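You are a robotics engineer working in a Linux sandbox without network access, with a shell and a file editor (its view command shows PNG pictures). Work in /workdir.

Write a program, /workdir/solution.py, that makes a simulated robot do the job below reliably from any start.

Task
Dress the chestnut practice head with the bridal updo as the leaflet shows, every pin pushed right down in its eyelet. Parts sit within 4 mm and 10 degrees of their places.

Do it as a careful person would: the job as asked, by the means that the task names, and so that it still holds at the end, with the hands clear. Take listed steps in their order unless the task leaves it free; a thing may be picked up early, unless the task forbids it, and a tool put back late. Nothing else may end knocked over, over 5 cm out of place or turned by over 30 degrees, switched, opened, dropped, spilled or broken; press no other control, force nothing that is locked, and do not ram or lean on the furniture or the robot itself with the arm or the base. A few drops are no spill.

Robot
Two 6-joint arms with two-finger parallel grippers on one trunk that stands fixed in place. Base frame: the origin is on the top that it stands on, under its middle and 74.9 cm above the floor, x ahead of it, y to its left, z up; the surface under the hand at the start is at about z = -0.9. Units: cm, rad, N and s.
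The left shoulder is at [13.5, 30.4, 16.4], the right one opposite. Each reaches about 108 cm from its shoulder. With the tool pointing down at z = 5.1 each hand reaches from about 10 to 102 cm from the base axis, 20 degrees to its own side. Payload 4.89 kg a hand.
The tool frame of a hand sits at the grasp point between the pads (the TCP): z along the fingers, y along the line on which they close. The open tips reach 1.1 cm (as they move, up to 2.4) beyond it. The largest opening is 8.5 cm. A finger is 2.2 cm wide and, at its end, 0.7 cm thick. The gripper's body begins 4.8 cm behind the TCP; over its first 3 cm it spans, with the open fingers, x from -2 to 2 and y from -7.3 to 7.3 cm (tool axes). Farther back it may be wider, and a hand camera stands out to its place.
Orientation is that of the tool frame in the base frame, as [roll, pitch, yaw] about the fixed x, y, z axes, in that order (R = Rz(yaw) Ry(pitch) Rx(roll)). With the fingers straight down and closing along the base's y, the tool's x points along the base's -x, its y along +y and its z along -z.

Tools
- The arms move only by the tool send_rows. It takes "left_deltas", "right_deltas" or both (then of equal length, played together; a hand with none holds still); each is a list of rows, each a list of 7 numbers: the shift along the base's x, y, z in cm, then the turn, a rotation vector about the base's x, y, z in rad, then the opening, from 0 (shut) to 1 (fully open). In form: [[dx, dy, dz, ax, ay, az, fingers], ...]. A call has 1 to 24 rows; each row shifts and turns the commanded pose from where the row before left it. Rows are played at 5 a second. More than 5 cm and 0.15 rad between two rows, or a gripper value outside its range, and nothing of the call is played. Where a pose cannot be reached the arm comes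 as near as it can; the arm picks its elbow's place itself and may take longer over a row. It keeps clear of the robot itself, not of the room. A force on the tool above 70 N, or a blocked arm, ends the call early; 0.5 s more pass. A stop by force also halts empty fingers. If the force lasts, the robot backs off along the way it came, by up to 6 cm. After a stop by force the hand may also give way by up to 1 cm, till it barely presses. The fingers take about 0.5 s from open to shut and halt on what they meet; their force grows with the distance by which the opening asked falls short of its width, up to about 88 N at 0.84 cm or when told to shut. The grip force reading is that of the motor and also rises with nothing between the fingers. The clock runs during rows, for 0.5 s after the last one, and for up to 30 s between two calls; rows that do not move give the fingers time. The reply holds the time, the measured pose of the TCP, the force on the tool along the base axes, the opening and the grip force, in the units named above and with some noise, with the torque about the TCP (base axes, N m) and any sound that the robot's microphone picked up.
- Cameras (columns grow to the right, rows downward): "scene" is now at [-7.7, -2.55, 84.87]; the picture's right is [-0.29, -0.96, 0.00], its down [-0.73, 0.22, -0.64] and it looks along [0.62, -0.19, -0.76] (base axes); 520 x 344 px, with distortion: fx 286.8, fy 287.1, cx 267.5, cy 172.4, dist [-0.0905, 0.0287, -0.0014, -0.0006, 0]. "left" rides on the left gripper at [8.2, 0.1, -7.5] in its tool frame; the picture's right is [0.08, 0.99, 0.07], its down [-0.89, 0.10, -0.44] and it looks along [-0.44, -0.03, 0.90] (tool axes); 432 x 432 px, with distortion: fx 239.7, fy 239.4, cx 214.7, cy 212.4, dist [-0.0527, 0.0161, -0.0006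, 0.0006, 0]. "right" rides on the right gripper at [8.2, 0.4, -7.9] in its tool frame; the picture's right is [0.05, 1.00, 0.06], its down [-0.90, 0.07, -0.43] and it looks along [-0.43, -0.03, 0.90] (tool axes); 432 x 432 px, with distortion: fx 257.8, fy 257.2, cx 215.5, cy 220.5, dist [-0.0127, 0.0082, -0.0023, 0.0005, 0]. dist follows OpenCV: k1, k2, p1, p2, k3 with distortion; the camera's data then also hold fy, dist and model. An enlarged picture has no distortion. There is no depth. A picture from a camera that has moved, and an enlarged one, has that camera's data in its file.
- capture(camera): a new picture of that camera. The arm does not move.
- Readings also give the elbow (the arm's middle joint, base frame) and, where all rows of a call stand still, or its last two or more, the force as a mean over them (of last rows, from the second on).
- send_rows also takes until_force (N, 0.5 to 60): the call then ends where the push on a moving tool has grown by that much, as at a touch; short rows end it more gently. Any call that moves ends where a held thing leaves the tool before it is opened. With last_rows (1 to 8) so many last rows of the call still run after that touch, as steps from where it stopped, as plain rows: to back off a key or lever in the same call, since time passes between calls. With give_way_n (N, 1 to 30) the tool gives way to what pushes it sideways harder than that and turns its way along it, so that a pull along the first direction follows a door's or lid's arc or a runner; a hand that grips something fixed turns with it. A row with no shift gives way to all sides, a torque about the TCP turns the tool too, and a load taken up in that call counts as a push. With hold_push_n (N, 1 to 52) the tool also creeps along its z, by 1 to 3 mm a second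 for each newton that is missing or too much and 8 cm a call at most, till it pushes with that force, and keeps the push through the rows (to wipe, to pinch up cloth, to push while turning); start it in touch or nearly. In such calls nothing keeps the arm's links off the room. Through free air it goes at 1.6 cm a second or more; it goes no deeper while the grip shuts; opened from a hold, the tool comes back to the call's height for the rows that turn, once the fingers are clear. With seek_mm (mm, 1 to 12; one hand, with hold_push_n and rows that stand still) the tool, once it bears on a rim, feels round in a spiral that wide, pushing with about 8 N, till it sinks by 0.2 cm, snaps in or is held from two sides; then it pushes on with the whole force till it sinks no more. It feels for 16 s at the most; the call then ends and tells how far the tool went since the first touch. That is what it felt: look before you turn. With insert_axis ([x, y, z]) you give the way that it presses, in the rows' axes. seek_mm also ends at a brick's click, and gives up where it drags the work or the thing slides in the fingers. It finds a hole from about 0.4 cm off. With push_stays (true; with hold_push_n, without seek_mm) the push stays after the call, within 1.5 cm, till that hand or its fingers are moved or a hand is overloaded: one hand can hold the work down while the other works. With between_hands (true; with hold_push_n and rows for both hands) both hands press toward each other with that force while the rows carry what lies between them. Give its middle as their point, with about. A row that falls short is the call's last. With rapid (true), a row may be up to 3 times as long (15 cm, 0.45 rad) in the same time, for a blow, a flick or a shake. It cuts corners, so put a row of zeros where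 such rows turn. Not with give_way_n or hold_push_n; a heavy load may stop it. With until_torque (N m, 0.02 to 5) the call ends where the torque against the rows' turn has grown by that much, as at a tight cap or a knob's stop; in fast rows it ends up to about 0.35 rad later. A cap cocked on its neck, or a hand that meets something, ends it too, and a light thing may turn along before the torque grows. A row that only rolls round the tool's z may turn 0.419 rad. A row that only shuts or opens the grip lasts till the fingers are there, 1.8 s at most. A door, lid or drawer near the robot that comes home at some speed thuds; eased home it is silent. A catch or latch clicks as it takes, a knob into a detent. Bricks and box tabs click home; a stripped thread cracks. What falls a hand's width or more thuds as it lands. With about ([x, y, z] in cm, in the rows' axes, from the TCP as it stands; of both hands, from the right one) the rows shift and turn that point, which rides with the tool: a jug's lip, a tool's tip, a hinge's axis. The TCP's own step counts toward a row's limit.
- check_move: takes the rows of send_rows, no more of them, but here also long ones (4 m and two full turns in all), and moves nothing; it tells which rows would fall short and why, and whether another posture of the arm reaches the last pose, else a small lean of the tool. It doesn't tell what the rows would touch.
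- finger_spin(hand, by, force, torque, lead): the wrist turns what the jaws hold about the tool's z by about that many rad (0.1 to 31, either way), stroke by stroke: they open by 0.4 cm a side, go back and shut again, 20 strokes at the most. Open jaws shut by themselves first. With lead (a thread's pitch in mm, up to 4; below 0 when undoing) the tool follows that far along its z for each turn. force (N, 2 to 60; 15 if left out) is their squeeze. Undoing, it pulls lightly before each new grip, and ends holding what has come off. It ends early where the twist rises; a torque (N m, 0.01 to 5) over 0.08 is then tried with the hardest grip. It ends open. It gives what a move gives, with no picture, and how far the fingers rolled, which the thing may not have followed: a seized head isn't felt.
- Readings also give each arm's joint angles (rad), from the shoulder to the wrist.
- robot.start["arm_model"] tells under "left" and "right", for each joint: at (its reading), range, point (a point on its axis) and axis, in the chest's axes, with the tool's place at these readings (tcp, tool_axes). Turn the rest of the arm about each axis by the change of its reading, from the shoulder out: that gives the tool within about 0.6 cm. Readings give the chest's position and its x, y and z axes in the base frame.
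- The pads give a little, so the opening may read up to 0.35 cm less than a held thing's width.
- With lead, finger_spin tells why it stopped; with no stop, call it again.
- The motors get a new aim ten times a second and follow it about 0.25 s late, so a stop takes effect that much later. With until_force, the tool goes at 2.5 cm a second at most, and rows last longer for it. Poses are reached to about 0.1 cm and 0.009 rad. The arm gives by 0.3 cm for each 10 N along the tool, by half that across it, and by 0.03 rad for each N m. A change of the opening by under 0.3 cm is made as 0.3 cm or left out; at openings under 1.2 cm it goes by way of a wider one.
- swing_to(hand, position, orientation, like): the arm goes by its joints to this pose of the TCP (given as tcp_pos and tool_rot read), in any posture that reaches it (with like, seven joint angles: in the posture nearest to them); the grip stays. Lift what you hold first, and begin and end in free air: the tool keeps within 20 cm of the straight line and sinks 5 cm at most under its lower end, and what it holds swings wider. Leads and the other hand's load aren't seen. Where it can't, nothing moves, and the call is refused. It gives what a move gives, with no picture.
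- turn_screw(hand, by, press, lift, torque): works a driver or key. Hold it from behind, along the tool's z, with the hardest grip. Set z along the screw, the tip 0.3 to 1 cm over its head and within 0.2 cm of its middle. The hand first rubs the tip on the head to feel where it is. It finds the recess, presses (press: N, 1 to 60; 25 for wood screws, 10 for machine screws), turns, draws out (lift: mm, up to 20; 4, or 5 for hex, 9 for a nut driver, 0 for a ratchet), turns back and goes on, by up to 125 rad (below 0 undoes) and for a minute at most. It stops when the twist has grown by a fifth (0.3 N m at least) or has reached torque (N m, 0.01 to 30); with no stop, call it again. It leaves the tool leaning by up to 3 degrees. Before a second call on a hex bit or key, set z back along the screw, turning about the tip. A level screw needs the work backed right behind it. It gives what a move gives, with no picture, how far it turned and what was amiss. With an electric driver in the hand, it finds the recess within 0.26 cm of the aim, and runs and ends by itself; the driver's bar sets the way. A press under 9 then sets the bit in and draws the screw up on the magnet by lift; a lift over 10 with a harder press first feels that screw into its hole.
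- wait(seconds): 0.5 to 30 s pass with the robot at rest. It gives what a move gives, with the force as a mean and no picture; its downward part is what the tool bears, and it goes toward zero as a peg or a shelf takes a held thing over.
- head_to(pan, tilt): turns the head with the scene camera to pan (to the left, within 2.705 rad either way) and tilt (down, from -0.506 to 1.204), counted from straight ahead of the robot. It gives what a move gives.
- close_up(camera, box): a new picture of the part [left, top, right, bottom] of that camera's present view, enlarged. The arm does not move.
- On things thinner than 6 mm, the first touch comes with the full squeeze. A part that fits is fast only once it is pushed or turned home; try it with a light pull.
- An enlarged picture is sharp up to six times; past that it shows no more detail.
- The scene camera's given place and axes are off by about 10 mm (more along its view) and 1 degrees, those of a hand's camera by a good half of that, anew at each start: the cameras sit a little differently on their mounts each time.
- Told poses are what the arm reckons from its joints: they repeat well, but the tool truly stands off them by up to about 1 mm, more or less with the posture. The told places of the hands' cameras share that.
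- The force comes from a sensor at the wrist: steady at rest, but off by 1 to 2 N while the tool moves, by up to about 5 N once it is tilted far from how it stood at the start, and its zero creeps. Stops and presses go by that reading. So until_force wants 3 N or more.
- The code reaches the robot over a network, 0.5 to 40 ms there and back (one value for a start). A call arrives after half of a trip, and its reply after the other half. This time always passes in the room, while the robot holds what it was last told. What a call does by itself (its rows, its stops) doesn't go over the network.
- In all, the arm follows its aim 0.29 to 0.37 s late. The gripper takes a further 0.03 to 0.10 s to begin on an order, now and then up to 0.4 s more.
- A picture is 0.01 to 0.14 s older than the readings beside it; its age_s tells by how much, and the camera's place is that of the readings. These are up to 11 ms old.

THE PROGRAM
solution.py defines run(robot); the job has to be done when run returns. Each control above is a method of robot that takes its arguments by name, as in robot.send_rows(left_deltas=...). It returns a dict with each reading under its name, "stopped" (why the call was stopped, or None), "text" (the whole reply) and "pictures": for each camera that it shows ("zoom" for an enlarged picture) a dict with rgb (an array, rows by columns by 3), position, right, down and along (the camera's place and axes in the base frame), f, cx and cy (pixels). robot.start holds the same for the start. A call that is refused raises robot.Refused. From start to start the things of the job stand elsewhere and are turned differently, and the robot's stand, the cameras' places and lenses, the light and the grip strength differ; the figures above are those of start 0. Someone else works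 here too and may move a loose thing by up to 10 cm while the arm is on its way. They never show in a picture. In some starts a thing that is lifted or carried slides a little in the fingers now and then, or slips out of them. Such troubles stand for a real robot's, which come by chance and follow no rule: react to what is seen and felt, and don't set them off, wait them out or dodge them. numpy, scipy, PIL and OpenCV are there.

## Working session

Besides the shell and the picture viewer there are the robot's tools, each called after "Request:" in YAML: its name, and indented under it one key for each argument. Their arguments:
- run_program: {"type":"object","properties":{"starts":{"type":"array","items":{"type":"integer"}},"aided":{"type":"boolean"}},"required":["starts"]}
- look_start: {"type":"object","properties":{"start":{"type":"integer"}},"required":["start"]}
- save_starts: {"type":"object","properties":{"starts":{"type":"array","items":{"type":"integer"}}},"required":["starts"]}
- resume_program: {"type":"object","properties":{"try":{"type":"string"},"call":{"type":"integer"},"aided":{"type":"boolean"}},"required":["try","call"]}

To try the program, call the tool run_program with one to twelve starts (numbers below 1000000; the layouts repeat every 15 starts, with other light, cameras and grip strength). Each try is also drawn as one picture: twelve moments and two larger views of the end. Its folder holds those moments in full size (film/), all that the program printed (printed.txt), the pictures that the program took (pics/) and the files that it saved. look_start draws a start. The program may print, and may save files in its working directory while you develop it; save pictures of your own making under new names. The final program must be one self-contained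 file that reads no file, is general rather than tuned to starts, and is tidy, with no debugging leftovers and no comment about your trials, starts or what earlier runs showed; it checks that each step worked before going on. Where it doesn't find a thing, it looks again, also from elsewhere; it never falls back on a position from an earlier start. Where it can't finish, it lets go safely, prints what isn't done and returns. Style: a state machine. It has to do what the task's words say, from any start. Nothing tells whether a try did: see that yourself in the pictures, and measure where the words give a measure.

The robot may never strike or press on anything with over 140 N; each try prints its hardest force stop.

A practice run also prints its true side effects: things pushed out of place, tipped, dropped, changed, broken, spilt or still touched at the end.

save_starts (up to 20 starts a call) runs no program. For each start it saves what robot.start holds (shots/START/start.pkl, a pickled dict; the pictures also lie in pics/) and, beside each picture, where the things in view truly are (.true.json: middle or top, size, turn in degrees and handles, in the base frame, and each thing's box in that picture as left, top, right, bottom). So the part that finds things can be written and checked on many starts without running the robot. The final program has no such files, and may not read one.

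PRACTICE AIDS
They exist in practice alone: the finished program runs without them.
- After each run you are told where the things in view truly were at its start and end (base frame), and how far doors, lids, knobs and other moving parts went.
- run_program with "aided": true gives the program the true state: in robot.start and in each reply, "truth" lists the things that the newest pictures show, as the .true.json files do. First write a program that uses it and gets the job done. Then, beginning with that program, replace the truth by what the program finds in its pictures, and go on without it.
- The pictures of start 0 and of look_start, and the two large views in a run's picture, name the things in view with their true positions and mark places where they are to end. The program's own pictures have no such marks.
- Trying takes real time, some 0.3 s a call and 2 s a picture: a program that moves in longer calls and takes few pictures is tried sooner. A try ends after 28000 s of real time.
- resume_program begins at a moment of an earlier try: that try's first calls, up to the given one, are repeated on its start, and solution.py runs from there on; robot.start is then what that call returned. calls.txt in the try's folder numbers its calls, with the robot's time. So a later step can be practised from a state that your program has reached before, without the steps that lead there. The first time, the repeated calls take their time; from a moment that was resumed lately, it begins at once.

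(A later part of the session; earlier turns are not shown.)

View /workdir/tmp/scenes0.png

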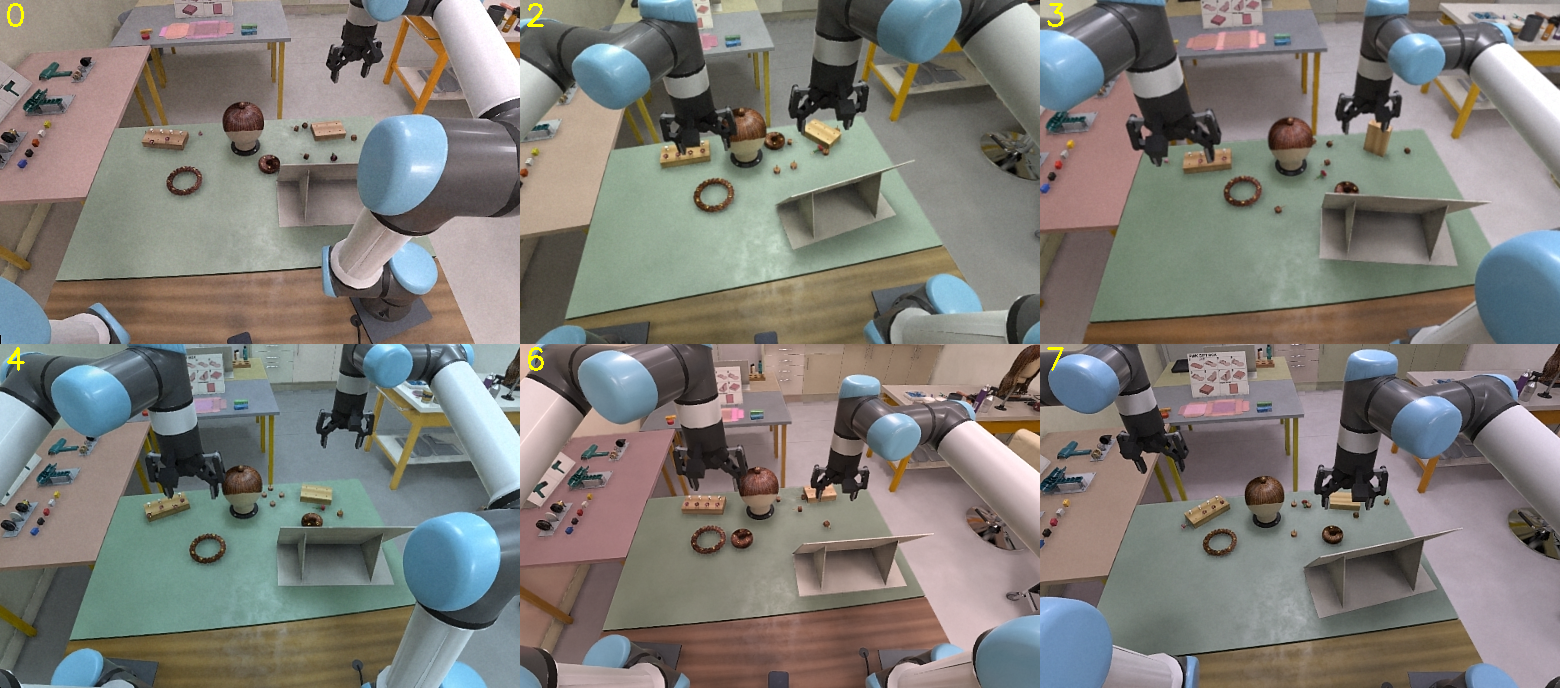

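View /workdir/tmp/scenes1.png

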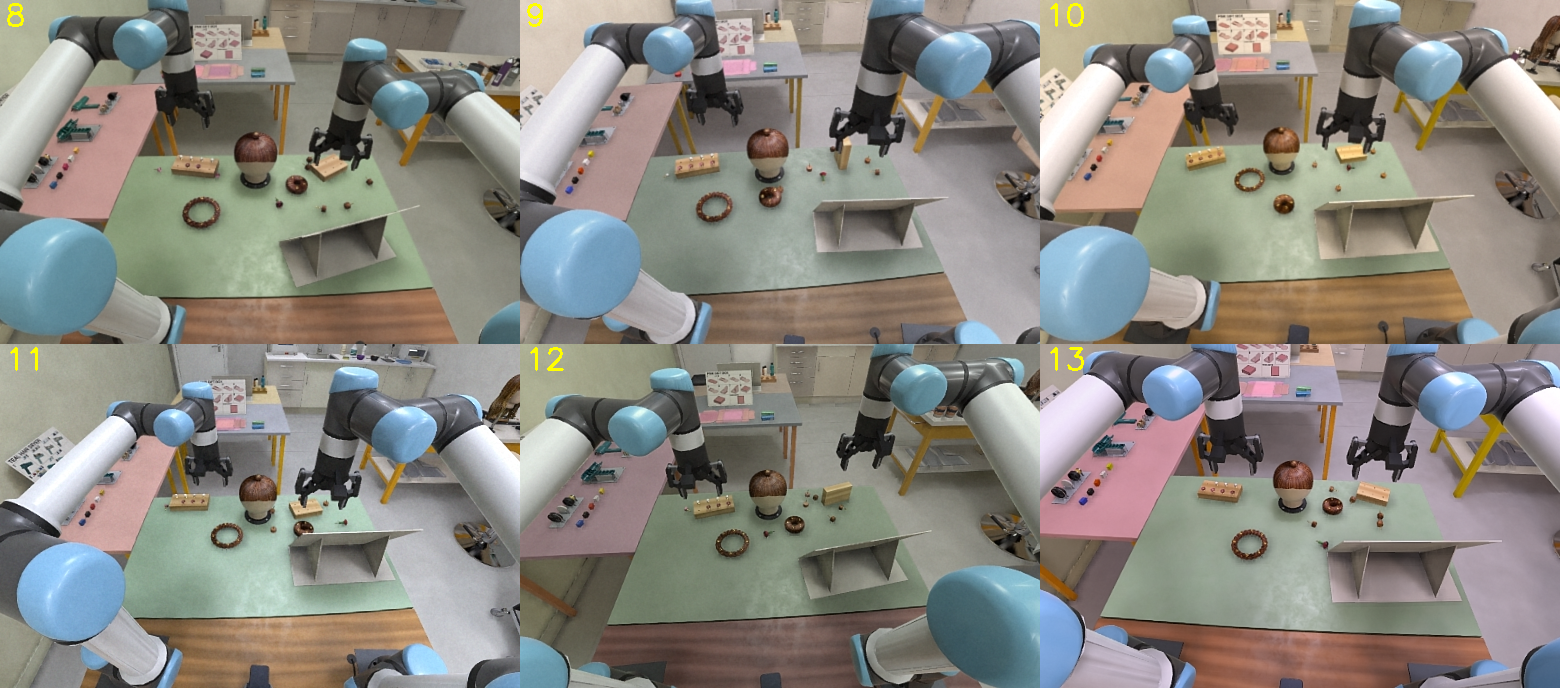

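```bash
cd /workdir; cat > lib0.py <<'EOF'
import numpy as np, pickle, cv2
from scipy.spatial.transform import Rotation as Rot

def rmat(rpy): return Rot.from_euler('xyz', rpy).as_matrix()
DOWN = np.array([[-1.,0,0],[0,1,0],[0,0,-1]])
def rz(a): return Rot.from_rotvec([0,0,a]).as_matrix()
def ry(a): return Rot.from_rotvec([0,a,0]).as_matrix()
def rx(a): return Rot.from_rotvec([a,0,0]).as_matrix()

class Bot:
    def __init__(s, robot):
        s.r = robot; s.last = robot.start
        s.p = {h: np.array(s.last[h+'_tcp_pos'], float) for h in ('left','right')}
        s.R = {h: rmat(s.last[h+'_tool_rot']) for h in ('left','right')}
        s.g = {h: min(1.0, s.last[h+'_gripper_width']/8.5) for h in ('left','right')}
        s.n = 0; s.log=[]
    def move(s, h, p=None, R=None, g=None, step=4.5, astep=0.14, extra=0, **kw):
        p = s.p[h] if p is None else np.array(p, float)
        R = s.R[h] if R is None else R
        g = s.g[h] if g is None else g
        d = p - s.p[h]; rv = Rot.from_matrix(R @ s.R[h].T).as_rotvec()
        n = max(1, int(np.ceil(max(np.linalg.norm(d)/step, np.linalg.norm(rv)/astep))))
        rows = [list(d/n)+list(rv/n)+[g]]*n + [[0]*6+[g]]*extra
        for i in range(0, len(rows), 24):
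            s.last = s.r.send_rows(**{h+'_deltas': [[float(v) for v in r] for r in rows[i:i+24]]}, **kw)
            if s.last['stopped']:
                print('STOP', s.last['stopped']); break
        s.p[h] = p; s.R[h] = R; s.g[h] = g
        mp = np.array(s.last[h+'_tcp_pos'])
        if s.last['stopped'] or np.linalg.norm(mp-p) > 0.5:
            print('off', mp, p, s.last['text'][:300])
            s.p[h] = mp; s.R[h] = rmat(s.last[h+'_tool_rot'])
        return s.last
    def keep(s, name, rep):
        s.log.append((name, rep))
        pickle.dump(s.log, open('log.pkl','wb'))
    def shot(s, cam, name, box=None):
        rep = s.r.capture(camera=cam) if box is None else s.r.close_up(camera=cam, box=[int(b) for b in box])
        s.keep(name, rep)
        return rep
EOF
cat lib0.py > solution.py; cat >> solution.py <<'EOF'

def run(robot):
    b = Bot(robot)
    print(dir(robot))
    print(robot.start.get('truth'))
    r = b.move('right', [70,-50,42], rz(-1.4)@DOWN)
    print(r['text']); print(r.keys(), r['pictures'].keys())
    r = b.move('right', [72,-53,34], rz(-2.6)@DOWN)
    print(r['text'])
    b.shot('right','a')
    r = b.move('right', [70,-50,42], rz(0)@DOWN)
    r = b.move('right', [70,-50,42], rz(1.4)@DOWN)
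    print(r['text'])
    r = b.move('right', [72,-53,34], rz(2.86)@DOWN)
    print(r['text'])
    r = b.move('right', [68,-52,22], rz(2.86)@ry(-0.6)@DOWN)
    print(r['text'])
    r = b.shot('right','b')
    print(r['text'])
    for i,box in enumerate([[0,60,216,276],[216,60,432,276],[0,200,216,416],[216,200,432,416]]):
        r = b.shot('right','z%d'%i, box)
    print(r['text'], {k:(v if k!='rgb' else v.shape) for k,v in r['pictures']['zoom'].items()})
    b.move('left', [76,0,35], DOWN)
    b.shot('left','l1')
    b.move('left', [80,-17,35], DOWN)
    r=b.shot('left','l2')
    print(r.get('truth'))
    b.shot('scene','s',[200,90,290,160])
EOF
```

```text
(no output)
```

Request:
run_program:
  starts: [0]
  aided: true

```text
start 0: the program ran to its end; ended at 21 s after 17 calls; force stops 0; side effects: none; picture: runs/003_start0/film.png
truly, at the start (base frame, cm): hair bun middle [63.2, -26.2, 0.7], turned -125.0 degrees; plait ring middle [66.1, 6.3, 0.1], turned 84.0 degrees; pin curl middle [57.1, -38.4, 0.3], turned 78.0 degrees; pin curl middle [81.0, -49.4, 0.3], turned 40.0 degrees; pin curl middle [65.4, -64.9, 0.3], turned -114.0 degrees; pin curl middle [80.2, -43.3, 0.3], turned -42.0 degrees; pin curl middle [63.7, -41.0, 0.3], turned 127.0 degrees; pearl pin middle [89.9, 4.1, 2.1], turned 127.0 degrees; blossom pin middle [90.6, -3.7, 0.6], turned 129.0 degrees; pearl pin middle [91.8, 8.0, 2.1], turned 148.0 degrees; blossom pin middle [87.8, 10.0, 1.9], turned -54.0 degrees; rose pin middle [60.3, -52.5, -0.1], turned 78.0 degrees; leaflet middle [40.2, -44.1, 12.5], turned 74.0 degrees
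truly, at the end (base frame, cm): hair bun middle [63.2, -26.2, 0.7], turned -125.0 degrees; plait ring middle [66.1, 6.3, 0.1], turned 84.0 degrees; pin curl middle [57.1, -38.4, 0.3], turned 78.0 degrees; pin curl middle [81.0, -49.4, 0.3], turned 40.0 degrees; pin curl middle [65.4, -64.9, 0.3], turned -114.0 degrees; pin curl middle [80.2, -43.3, 0.3], turned -42.0 degrees; pin curl middle [63.7, -41.0, 0.3], turned 127.0 degrees; pearl pin middle [89.9, 4.1, 2.1], turned 127.0 degrees; blossom pin middle [90.6, -3.7, 0.6], turned 129.0 degrees; pearl pin middle [91.8, 8.0, 2.1], turned 148.0 degrees; blossom pin middle [87.8, 10.0, 1.9], turned -54.0 degrees; pearl pin middle [93.8, 12.0, 2.1], turned 137.0 degrees; blossom pin middle [88.4, 16.3, 1.9], turned -178.0 degrees; pearl pin middle [95.7, 16.0, 2.1], turned -172.0 degrees; rose pin middle [60.3, -52.5, -0.1], turned 78.0 degrees; pin holder middle [73.6, -56.4, 0.7], turned 81.0 degrees
37, 1.011, 0.0, 0.021, 1.033, 1.571, 0.37]
left_elbow: [39.3, 28.41, 38.99]
left 
off [75.44  0.5  34.93] [ 80. -17.  35.] time_s: 21.0
left_tcp_pos: [75.44, 0.5, 34.93]
left_tool_rot: [-3.14, 0.006, -3.141]
left_wrist_force: [-0.3, 0.2, -0.1]
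left_torque: [-0.03, -0.04, 0.01]
left_gripper_width: 8.51
left_grip_force: 0.1
left_joint angles: [0.372, 1.011, 0.0, 0.021, 1.037, 1.571, 0.372]
left_elbow: [39.32, 28.19, 39.0]
[{'name': 'hair bun', 'centre': [63.2, -26.2, 0.7], 'size': [8.4, 8.5, 3.1], 'yaw': -125.0, 'tilt': 0, 'foot_top_z': [-0.9, 2.2]}, {'name': 'plait ring', 'centre': [66.1, 6.3, 0.1], 'size': [13.6, 13.6, 2.0], 'yaw': 84.0, 'tilt': 0, 'foot_top_z': [-1.6, 1.8]}, {'name': 'pin curl', 'centre': [57.1, -38.4, 0.3], 'size': [2.4, 2.4, 4.0], 'yaw': 78.0, 'tilt': 90, 'foot_top_z': [-1.4, 2.0]}, {'name': 'pin curl', 'centre': [81.0, -49.4, 0.3], 'size': [2.4, 2.4, 4.0], 'yaw': 40.0, 'tilt': 90, 'foot_top_z': [-1.2, 1.7]}, {'name': 'pin curl', 'centre': [65.4, -64.9, 0.3], 'size': [2.4, 2.4, 4.0], 'yaw': -114.0, 'tilt': 90, 'foot_top_z': [-1.4, 2.0]}, {'name': 'pin curl', 'centre': [80.2, -43.3, 0.3], 'size': [2.4, 2.4, 4.0], 'yaw': -42.0, 'tilt': 90, 'foot_top_z': [-1.2, 1.7]}, {'name': 'pin curl', 'centre': [63.7, -41.0, 0.3], 'size': [2.4, 2.4, 4.0], 'yaw': 127.0, 'tilt': 90, 'foot_top_z': [-1.4, 2.0]}, {'name': 'pearl pin', 'centre': [89.9, 4.1, 2.1], 'size': [1.4, 1.4, 3.3], 'yaw': 127.0, 'tilt': 0, 'foot_top_z': [0.5, 3.8]}, {'name': 'blossom pin', 'centre': [90.6, -3.7, 0.6], 'size': [1.8, 1.8, 3.0], 'yaw': 129.0, 'tilt': 180, 'foot_top_z': [-0.9, 2.0]}, {'name': 'pearl pin', 'centre': [91.8, 8.0, 2.1], 'size': [1.4, 1.4, 3.3], 'yaw': 148.0, 'tilt': 0, 'foot_top_z': [0.5, 3.8]}, {'name': 'blossom pin', 'centre': [87.8, 10.0, 1.9], 'size': [1.8, 1.8, 3.0], 'yaw': -54.0, 'tilt': 0, 'foot_top_z': [0.5, 3.4]}, {'name': 'pearl pin', 'centre': [93.8, 12.0, 2.1], 'size': [1.4, 1.4, 3.3], 'yaw': 137.0, 'tilt': 0, 'foot_top_z': [0.5, 3.8]}, {'name': 'blossom pin', 'centre': [88.4, 16.3, 1.9], 'size': [1.8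, 1.8, 3.0], 'yaw': -178.0, 'tilt': 6, 'foot_top_z': [0.3, 3.5]}, {'name': 'pearl pin', 'centre': [95.7, 16.0, 2.1], 'size': [1.4, 1.4, 3.3], 'yaw': -172.0, 'tilt': 0, 'foot_top_z': [0.5, 3.8]}, {'name': 'rose pin', 'centre': [60.3, -52.5, -0.1], 'size': [2.8, 2.8, 5.5], 'yaw': 78.0, 'tilt': 73, 'foot_top_z': [-2.7, 2.5]}, {'name': 'pin holder', 'centre': [73.6, -56.4, 0.7], 'size': [13.3, 8.5, 3.1], 'yaw': 81.0, 'tilt': 0, 'foot_top_z': [-0.9, 2.2]}]
```

```bash
cd /workdir; ls -R runs/003_start0; cat runs/003_start0/calls.txt | cut -c1-200; cut -c1-600 runs/003_start0/printed.txt | grep -v "^left_\|^right_torque\|^right_grip\|^right_elb\|^chest\|^right_wrist"
```

```text
runs/003_start0:
calls.txt
film
film.png
log.pkl
pics
printed.txt
solution.py

runs/003_start0/film:
00_0s.png
01_0s.png
02_5s.png
03_5s.png
04_5s.png
05_13s.png
06_13s.png
07_20s.png
08_20s.png
09_20s.png
10_21s.png
11_21s.png

runs/003_start0/pics:
000_left.json
000_left.png
000_right.json
000_right.png
000_scene.json
000_scene.png
004_right.json
004_right.png
010_right.json
010_right.png
011_zoom.json
011_zoom.png
012_zoom.json
012_zoom.png
013_zoom.json
013_zoom.png
014_zoom.json
014_zoom.png
017_left.json
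017_left.png
019_left.json
019_left.png
020_zoom.json
020_zoom.png
1 2.9 s send_rows
2 5.4 s send_rows
3 5.4 s capture
4 9.9 s send_rows
5 12.7 s send_rows
6 15.5 s send_rows
7 16.4 s send_rows
8 16.4 s capture
9 16.4 s close_up
10 16.4 s close_up
11 16.5 s close_up
12 16.5 s close_up
13 20.1 s send_rows
14 20.1 s capture
15 21.0 s send_rows
16 21.0 s capture
17 21.1 s close_up
['Refused', '__class__', '__copy__', '__deepcopy__', '__delattr__', '__dict__', '__dir__', '__doc__', '__eq__', '__firstlineno__', '__format__', '__ge__', '__getattr__', '__getattribute__', '__getstate__', '__gt__', '__hash__', '__init__', '__init_subclass__', '__le__', '__lt__', '__module__', '__ne__', '__new__', '__reduce__', '__reduce_ex__', '__repr__', '__setattr__', '__sizeof__', '__static_attributes__', '__str__', '__subclasshook__', '__weakref__', '_answer', '_n', 'start']
[{'name': 'hair bun', 'centre': [63.2, -26.2, 0.7], 'size': [8.4, 8.5, 3.1], 'yaw': -125.0, 'tilt': 0, 'foot_top_z': [-0.9, 2.2]}, {'name': 'plait ring', 'centre': [66.1, 6.3, 0.1], 'size': [13.6, 13.6, 2.0], 'yaw': 84.0, 'tilt': 0, 'foot_top_z': [-1.6, 1.8]}, {'name': 'pin curl', 'centre': [57.1, -38.4, 0.3], 'size': [2.4, 2.4, 4.0], 'yaw': 78.0, 'tilt': 90, 'foot_top_z': [-1.4, 2.0]}, {'name': 'pin curl', 'centre': [81.0, -49.4, 0.3], 'size': [2.4, 2.4, 4.0], 'yaw': 40.0, 'tilt': 90, 'foot_top_z': [-1.2, 1.7]}, {'name': 'pin curl', 'centre': [65.4, -64.9, 0.3], 'size': [2.4, 2.4, 4.0], 'yaw'
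time_s: 2.9
right_tcp_pos: [70.01, -50.01, 41.94]
right_tool_rot: [-3.138, 0.0, 1.738]
right_joint angles: [-0.333, 0.368, 0.0, 0.941, 1.307, 1.573, 1.07]
right joints allow a turn about the tool's z of: [1.92, -4.014]
head pan, tilt: [-0.298, 0.871]
dict_keys(['stopped', 'text', 'time_s', 'left_tcp_pos', 'left_tool_rot', 'left_wrist_force', 'left_torque', 'left_gripper_width', 'left_grip_force', 'left_joint angles', 'left_elbow', 'right_tcp_pos', 'right_tool_rot', 'right_wrist_force', 'right_torque', 'right_gripper_width', 'right_grip_force', 'right_joint angles', 'right_elbow', "right joints allow a turn about the tool's z of", 'chest position', 'chest axes', 'head pan, tilt', 'truth', 'pictures']) dict_keys([])
time_s: 5.4
right_tcp_pos: [72.06, -52.99, 33.94]
right_tool_rot: [-3.138, 0.0, 0.541]
right_joint angles: [-0.367, 0.4, 0.0, 1.103, 1.501, 1.569, 2.234]
right joints allow a turn about the tool's z of: [0.698, -5.236]
head pan, tilt: [-0.298, 0.871]
time_s: 12.7
right_tcp_pos: [69.91, -49.91, 41.92]
right_tool_rot: [-3.14, 0.0, -1.74]
right_joint angles: [-0.333, 0.361, 0.0, 0.953, 1.314, 1.571, -1.735]
right joints allow a turn about the tool's z of: [4.712, -1.222]
head pan, tilt: [-0.298, 0.871]
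off [ 71.78 -52.46  34.66] [ 72. -53.  34.] time_s: 15.5
time_s: 15.5
right_tcp_pos: [71.78, -52.46, 34.66]
right_tool_rot: [3.135, 0.002, -0.437]
right_joint angles: [-0.358, 0.393, 0.0, 1.094, 1.485, 1.578, -3.063]
right hand out of reach, approached as far as the arm can: row 11 (row 11: joint 6 at its end (1 is at the shoulder); short by 0.8 cm and 0.122 rad)
right joints allow a turn about the tool's z of: [6.109, 0.0]
head pan, tilt: [-0.298, 0.871]
off [ 71.32 -52.15  33.02] [ 68. -52.  22.] time_s: 16.4
time_s: 16.4
right_tcp_pos: [71.32, -52.15, 33.02]
right_tool_rot: [3.124, 0.08, -0.438]
right_joint angles: [-0.354, 0.429, 0.0, 1.066, 1.414, 1.581, -3.06]
right hand out of reach, approached as far as the arm can: row 1 (row 1: joint 6 at its end (1 is at the shoulder); short by 0.9 cm and 0.052 rad)
right joints allow a turn about the tool's z of: [6.109, 0.0]
head pan, tilt: [-0.298, 0.871]
taken
1.98 times; it has an f, cx and cy of its own {'position': array([ 79.18, -56.21,  40.38]), 'right': array([-0.3764, -0.9255, -0.0418]), 'down': array([-0.8103,  0.3071,  0.4991]), 'along': array([-0.4491,  0.2218, -0.8656]), 'f': 509.7, 'cx': 0.4, 'cy': 40.5, 'age_s': 0.034, 'rgb': (432, 432, 3)}
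off [75.49  0.74 34.97] [76.  0. 35.] time_s: 20.1
left 
off [75.44  0.5  34.93] [ 80. -17.  35.] time_s: 21.0
[{'name': 'hair bun', 'centre': [63.2, -26.2, 0.7], 'size': [8.4, 8.5, 3.1], 'yaw': -125.0, 'tilt': 0, 'foot_top_z': [-0.9, 2.2]}, {'name': 'plait ring', 'centre': [66.1, 6.3, 0.1], 'size': [13.6, 13.6, 2.0], 'yaw': 84.0, 'tilt': 0, 'foot_top_z': [-1.6, 1.8]}, {'name': 'pin curl', 'centre': [57.1, -38.4, 0.3], 'size': [2.4, 2.4, 4.0], 'yaw': 78.0, 'tilt': 90, 'foot_top_z': [-1.4, 2.0]}, {'name': 'pin curl', 'centre': [81.0, -49.4, 0.3], 'size': [2.4, 2.4, 4.0], 'yaw': 40.0, 'tilt': 90, 'foot_top_z': [-1.2, 1.7]}, {'name': 'pin curl', 'centre': [65.4, -64.9, 0.3], 'size': [2.4, 2.4, 4.0], 'yaw'
```

View /workdir/runs/003_start0/film.png

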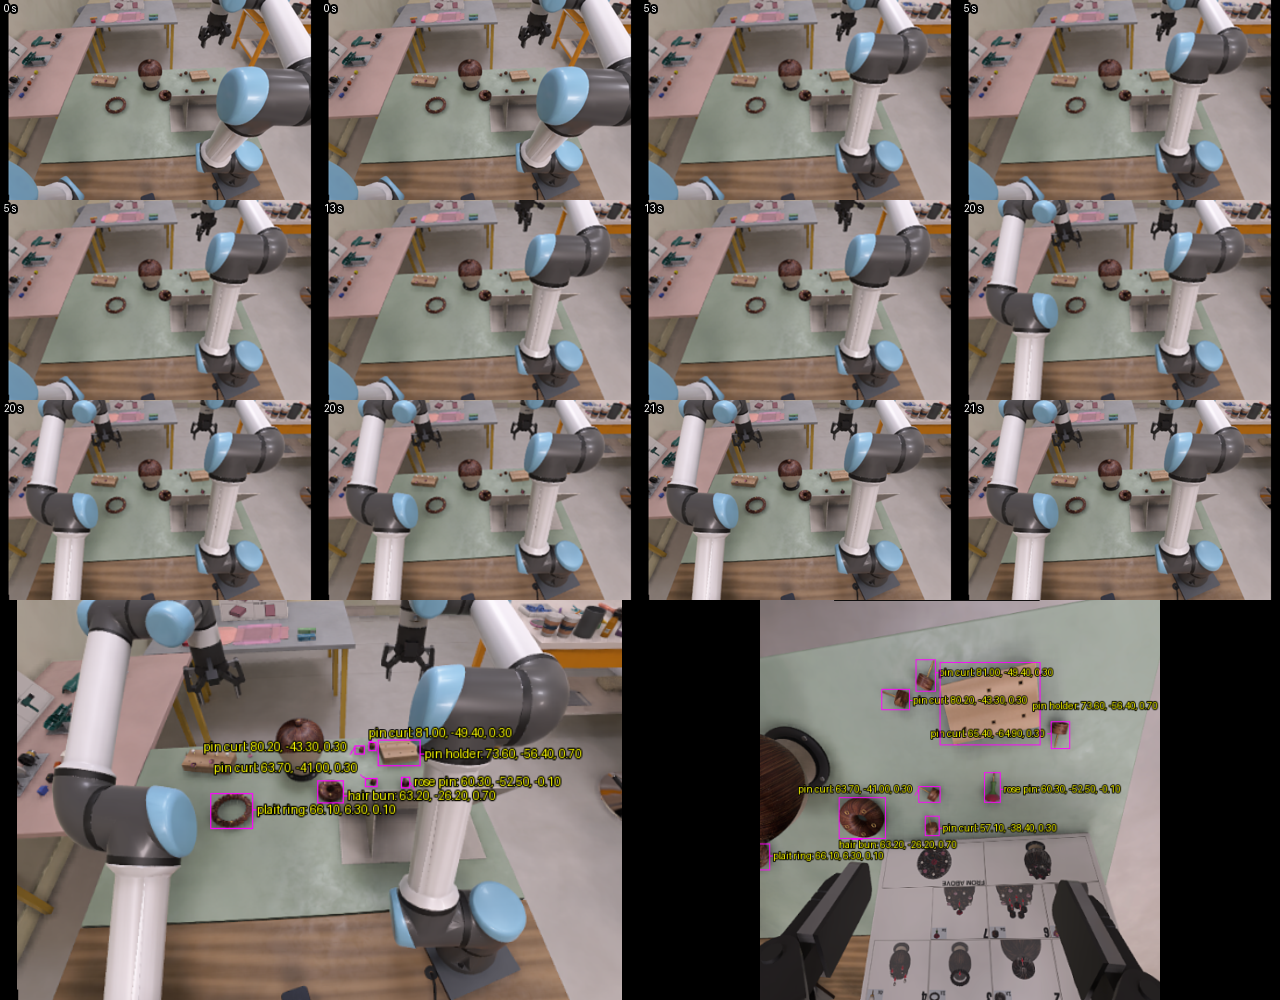

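```bash
cd /workdir; cat lib0.py > solution.py; cat >> solution.py <<'EOF'

def proj(pic, P):
    d = np.array(P,float)-pic['position']
    z = d@pic['along']
    return np.array([pic['cx']+pic['f']*(d@pic['right'])/z, pic['cy']+pic['f']*(d@pic['down'])/z]), z

def zoom_at(b, h, name, P, size):
    pic = b.campic
    uv,z = proj(pic,P)
    r = max(36, size/2*pic['f']/z)
    uv = np.clip(uv, r, 432-r)
    return b.shot(h, name, [uv[0]-r,uv[1]-r,uv[0]+r,uv[1]+r])

def run(robot):
    b = Bot(robot)
    T = robot.start['truth']
    lf = [t for t in T if t['name']=='leaflet'][0]
    a = np.radians(lf['yaw']-90)
    n = np.array([np.cos(a),np.sin(a),0]); u=np.array([-n[1],n[0],0])
    c = np.array(lf['centre'])
    r = b.move('right', c+n*30+[0,0,28], rz(a)@DOWN)
    r = b.move('right', c+n*24+[0,0,12], rz(a)@ry(1.0)@DOWN)
    print(r['text'])
    b.campic = b.shot('right','b')['pictures']['right']
    for i,(s,zz) in enumerate([(-13,6),(0,6),(13,6),(-13,-5),(0,-5),(13,-5)]):
        zoom_at(b,'right','z%d'%i, c+u*s+[0,0,zz]-n*zz*0.4, 17)
    r = b.move('right', c+n*30+[0,0,28], rz(a)@DOWN)
    b.move('right', [76,-20,38], DOWN)
    b.campic = b.shot('right','head')['pictures']['right']
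    b.move('right', [63,-30,30], DOWN)
    b.move('right', [63,-30,15], DOWN)
    b.campic = b.shot('right','bun')['pictures']['right']
    for t in T:
        if t['name'] in ('hair bun',) or (t['name']=='pin curl' and abs(t['centre'][1]+40)<2):
            zoom_at(b,'right',t['name'], t['centre'], max(t['size'])*1.3)
    b.move('right', [63,-52,15], DOWN)
    b.campic = b.shot('right','rose')['pictures']['right']
    zoom_at(b,'right','rose', [60.3,-52.5,0], 8)
    zoom_at(b,'right','holder', [73.6,-56.4,1], 16)
    b.move('left', [66,8,30], DOWN)
    b.move('left', [68,8,15], DOWN)
    b.campic = b.shot('left','l1')['pictures']['left']
    zoom_at(b,'left','ring', [66.1,6.3,0], 16)
    b.move('left', [88,10,12], DOWN)
    b.campic = b.shot('left','l2')['pictures']['left']
    zoom_at(b,'left','pins', [91,10,2], 22)
    zoom_at(b,'left','pins', [89.5,9,2], 8)
    zoom_at(b,'left','pins', [90.6,-3.7,0.6], 5)
EOF
```

```text
(no output)
```

Request:
run_program:
  starts: [0]
  aided: true

```text
start 0: the program ran to its end; ended at 23 s after 31 calls; force stops 0; side effects: none; picture: runs/004_start0/film.png
truly, at the start (base frame, cm): hair bun middle [63.2, -26.2, 0.7], turned -125.0 degrees; plait ring middle [66.1, 6.3, 0.1], turned 84.0 degrees; pin curl middle [57.1, -38.4, 0.3], turned 78.0 degrees; pin curl middle [81.0, -49.4, 0.3], turned 40.0 degrees; pin curl middle [65.4, -64.9, 0.3], turned -114.0 degrees; pin curl middle [80.2, -43.3, 0.3], turned -42.0 degrees; pin curl middle [63.7, -41.0, 0.3], turned 127.0 degrees; pearl pin middle [89.9, 4.1, 2.1], turned 127.0 degrees; blossom pin middle [90.6, -3.7, 0.6], turned 129.0 degrees; pearl pin middle [91.8, 8.0, 2.1], turned 148.0 degrees; blossom pin middle [87.8, 10.0,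 1.9], turned -54.0 degrees; rose pin middle [60.3, -52.5, -0.1], turned 78.0 degrees; leaflet middle [40.2, -44.1, 12.5], turned 74.0 degrees
truly, at the end (base frame, cm): hair bun middle [63.2, -26.2, 0.7], turned -125.0 degrees; plait ring middle [66.1, 6.3, 0.1], turned 84.0 degrees; pin curl middle [57.1, -38.4, 0.3], turned 78.0 degrees; pin curl middle [81.0, -49.4, 0.3], turned 40.0 degrees; pin curl middle [65.4, -64.9, 0.3], turned -114.0 degrees; pin curl middle [80.2, -43.3, 0.3], turned -42.0 degrees; pin curl middle [63.7, -41.0, 0.3], turned 127.0 degrees; pearl pin middle [89.9, 4.1, 2.1], turned 127.0 degrees; blossom pin middle [90.6, -3.7, 0.6], turned 129.0 degrees; pearl pin middle [91.8, 8.0, 2.1], turned 148.0 degrees; blossom pin middle [87.8, 10.0, 1.9], turned -54.0 degrees; pearl pin middle [93.8, 12.0, 2.1], turned 137.0 degrees; blossom pin middle [88.4, 16.3, 1.9], turned -178.0 degrees; pearl pin middle [95.7, 16.0, 2.1], turned -172.0 degrees; rose pin middle [60.3, -52.5, -0.1], turned 78.0 degrees; pin holder middle [90.8, 11.0, 0.7], turned 64.0 degrees
time_s: 3.8
left_tcp_pos: [43.66, 50.57, 40.2]
left_tool_rot: [3.141, 0.0, 3.142]
left_wrist_force: [0.2, 0.0, -0.1]
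left_torque: [0.01, 0.02, 0.0]
left_gripper_width: 8.51
left_grip_force: 0.0
left_joint angles: [-0.578, -0.293, 0.0, 1.676, 1.382, 1.571, -0.578]
left_elbow: [-3.91, 34.69, 57.11]
right_tcp_pos: [63.23, -50.68, 24.51]
right_tool_rot: [3.136, -1.0, 2.868]
right_wrist_force: [0.9, -0.1, 0.8]
right_torque: [-0.08, -0.02, 0.13]
right_gripper_width: 8.51
right_grip_force: 0.0
right_joint angles: [-0.356, 0.867, 0.0, 0.651, 0.518, 1.635, -0.045]
right_elbow: [36.59, -52.6, 43.9]
right joints allow a turn about the tool's z of: [2.967, -2.967]
chest position: [-0.01, -0.01, 16.41]
chest axes: [[1.0, 0.0, 0.0], [0.0, 1.0, 0.0], [0.0, 0.0, 1.0]]
head pan, tilt: [-0.298, 0.871]
```

```bash
cd /workdir; cat > mont.py <<'EOF'
import sys,cv2,numpy as np
def mont(ims,cols,out,size=None,labels=None):
    ims=[cv2.resize(i,size,interpolation=cv2.INTER_AREA if size[0]<i.shape[1] else cv2.INTER_CUBIC) if size else i.copy() for i in ims]
    H=max(i.shape[0] for i in ims);W=max(i.shape[1] for i in ims)
    rows=(len(ims)+cols-1)//cols
    M=np.zeros((H*rows,W*cols,3),np.uint8)
    for k,i in enumerate(ims):
        if i.ndim==2: i=cv2.cvtColor(i,cv2.COLOR_GRAY2BGR)
        if labels: cv2.putText(i,str(labels[k]),(3,13),0,0.45,(0,255,255),1)
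        M[k//cols*H:k//cols*H+i.shape[0],k%cols*W:k%cols*W+i.shape[1]]=i
    cv2.imwrite(out,M)
if __name__=='__main__':
    out=sys.argv[1];cols=int(sys.argv[2]);sz=int(sys.argv[3]);fs=sys.argv[4:]
    mont([cv2.imread(f) for f in fs],cols,out,(sz,sz) if sz else None,[f.split('/')[-1][:-4] for f in fs])
EOF
ls runs/004_start0/pics/*.png | tr '\n' ' '; f=($(ls runs/004_start0/pics/*zoom.png)); python3 mont.py tmp/a.png 3 0 ${f[@]:0:6};  python3 mont.py tmp/b.png 3 0 ${f[@]:6:9}; python3 mont.py tmp/c.png 3 0 $(ls runs/004_start0/pics/*{right,left}.png | grep -v 000_)
```

```text
runs/004_start0/pics/000_left.png runs/004_start0/pics/000_right.png runs/004_start0/pics/000_scene.png runs/004_start0/pics/003_right.png runs/004_start0/pics/004_zoom.png runs/004_start0/pics/005_zoom.png runs/004_start0/pics/006_zoom.png runs/004_start0/pics/007_zoom.png runs/004_start0/pics/008_zoom.png runs/004_start0/pics/009_zoom.png runs/004_start0/pics/013_right.png runs/004_start0/pics/017_right.png runs/004_start0/pics/018_zoom.png runs/004_start0/pics/019_zoom.png runs/004_start0/pics/020_zoom.png runs/004_start0/pics/022_right.png runs/004_start0/pics/023_zoom.png runs/004_start0/pics/024_zoom.png runs/004_start0/pics/028_left.png runs/004_start0/pics/029_zoom.png runs/004_start0/pics/031_left.png runs/004_start0/pics/032_zoom.png runs/004_start0/pics/033_zoom.png runs/004_start0/pics/034_zoom.png 
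```

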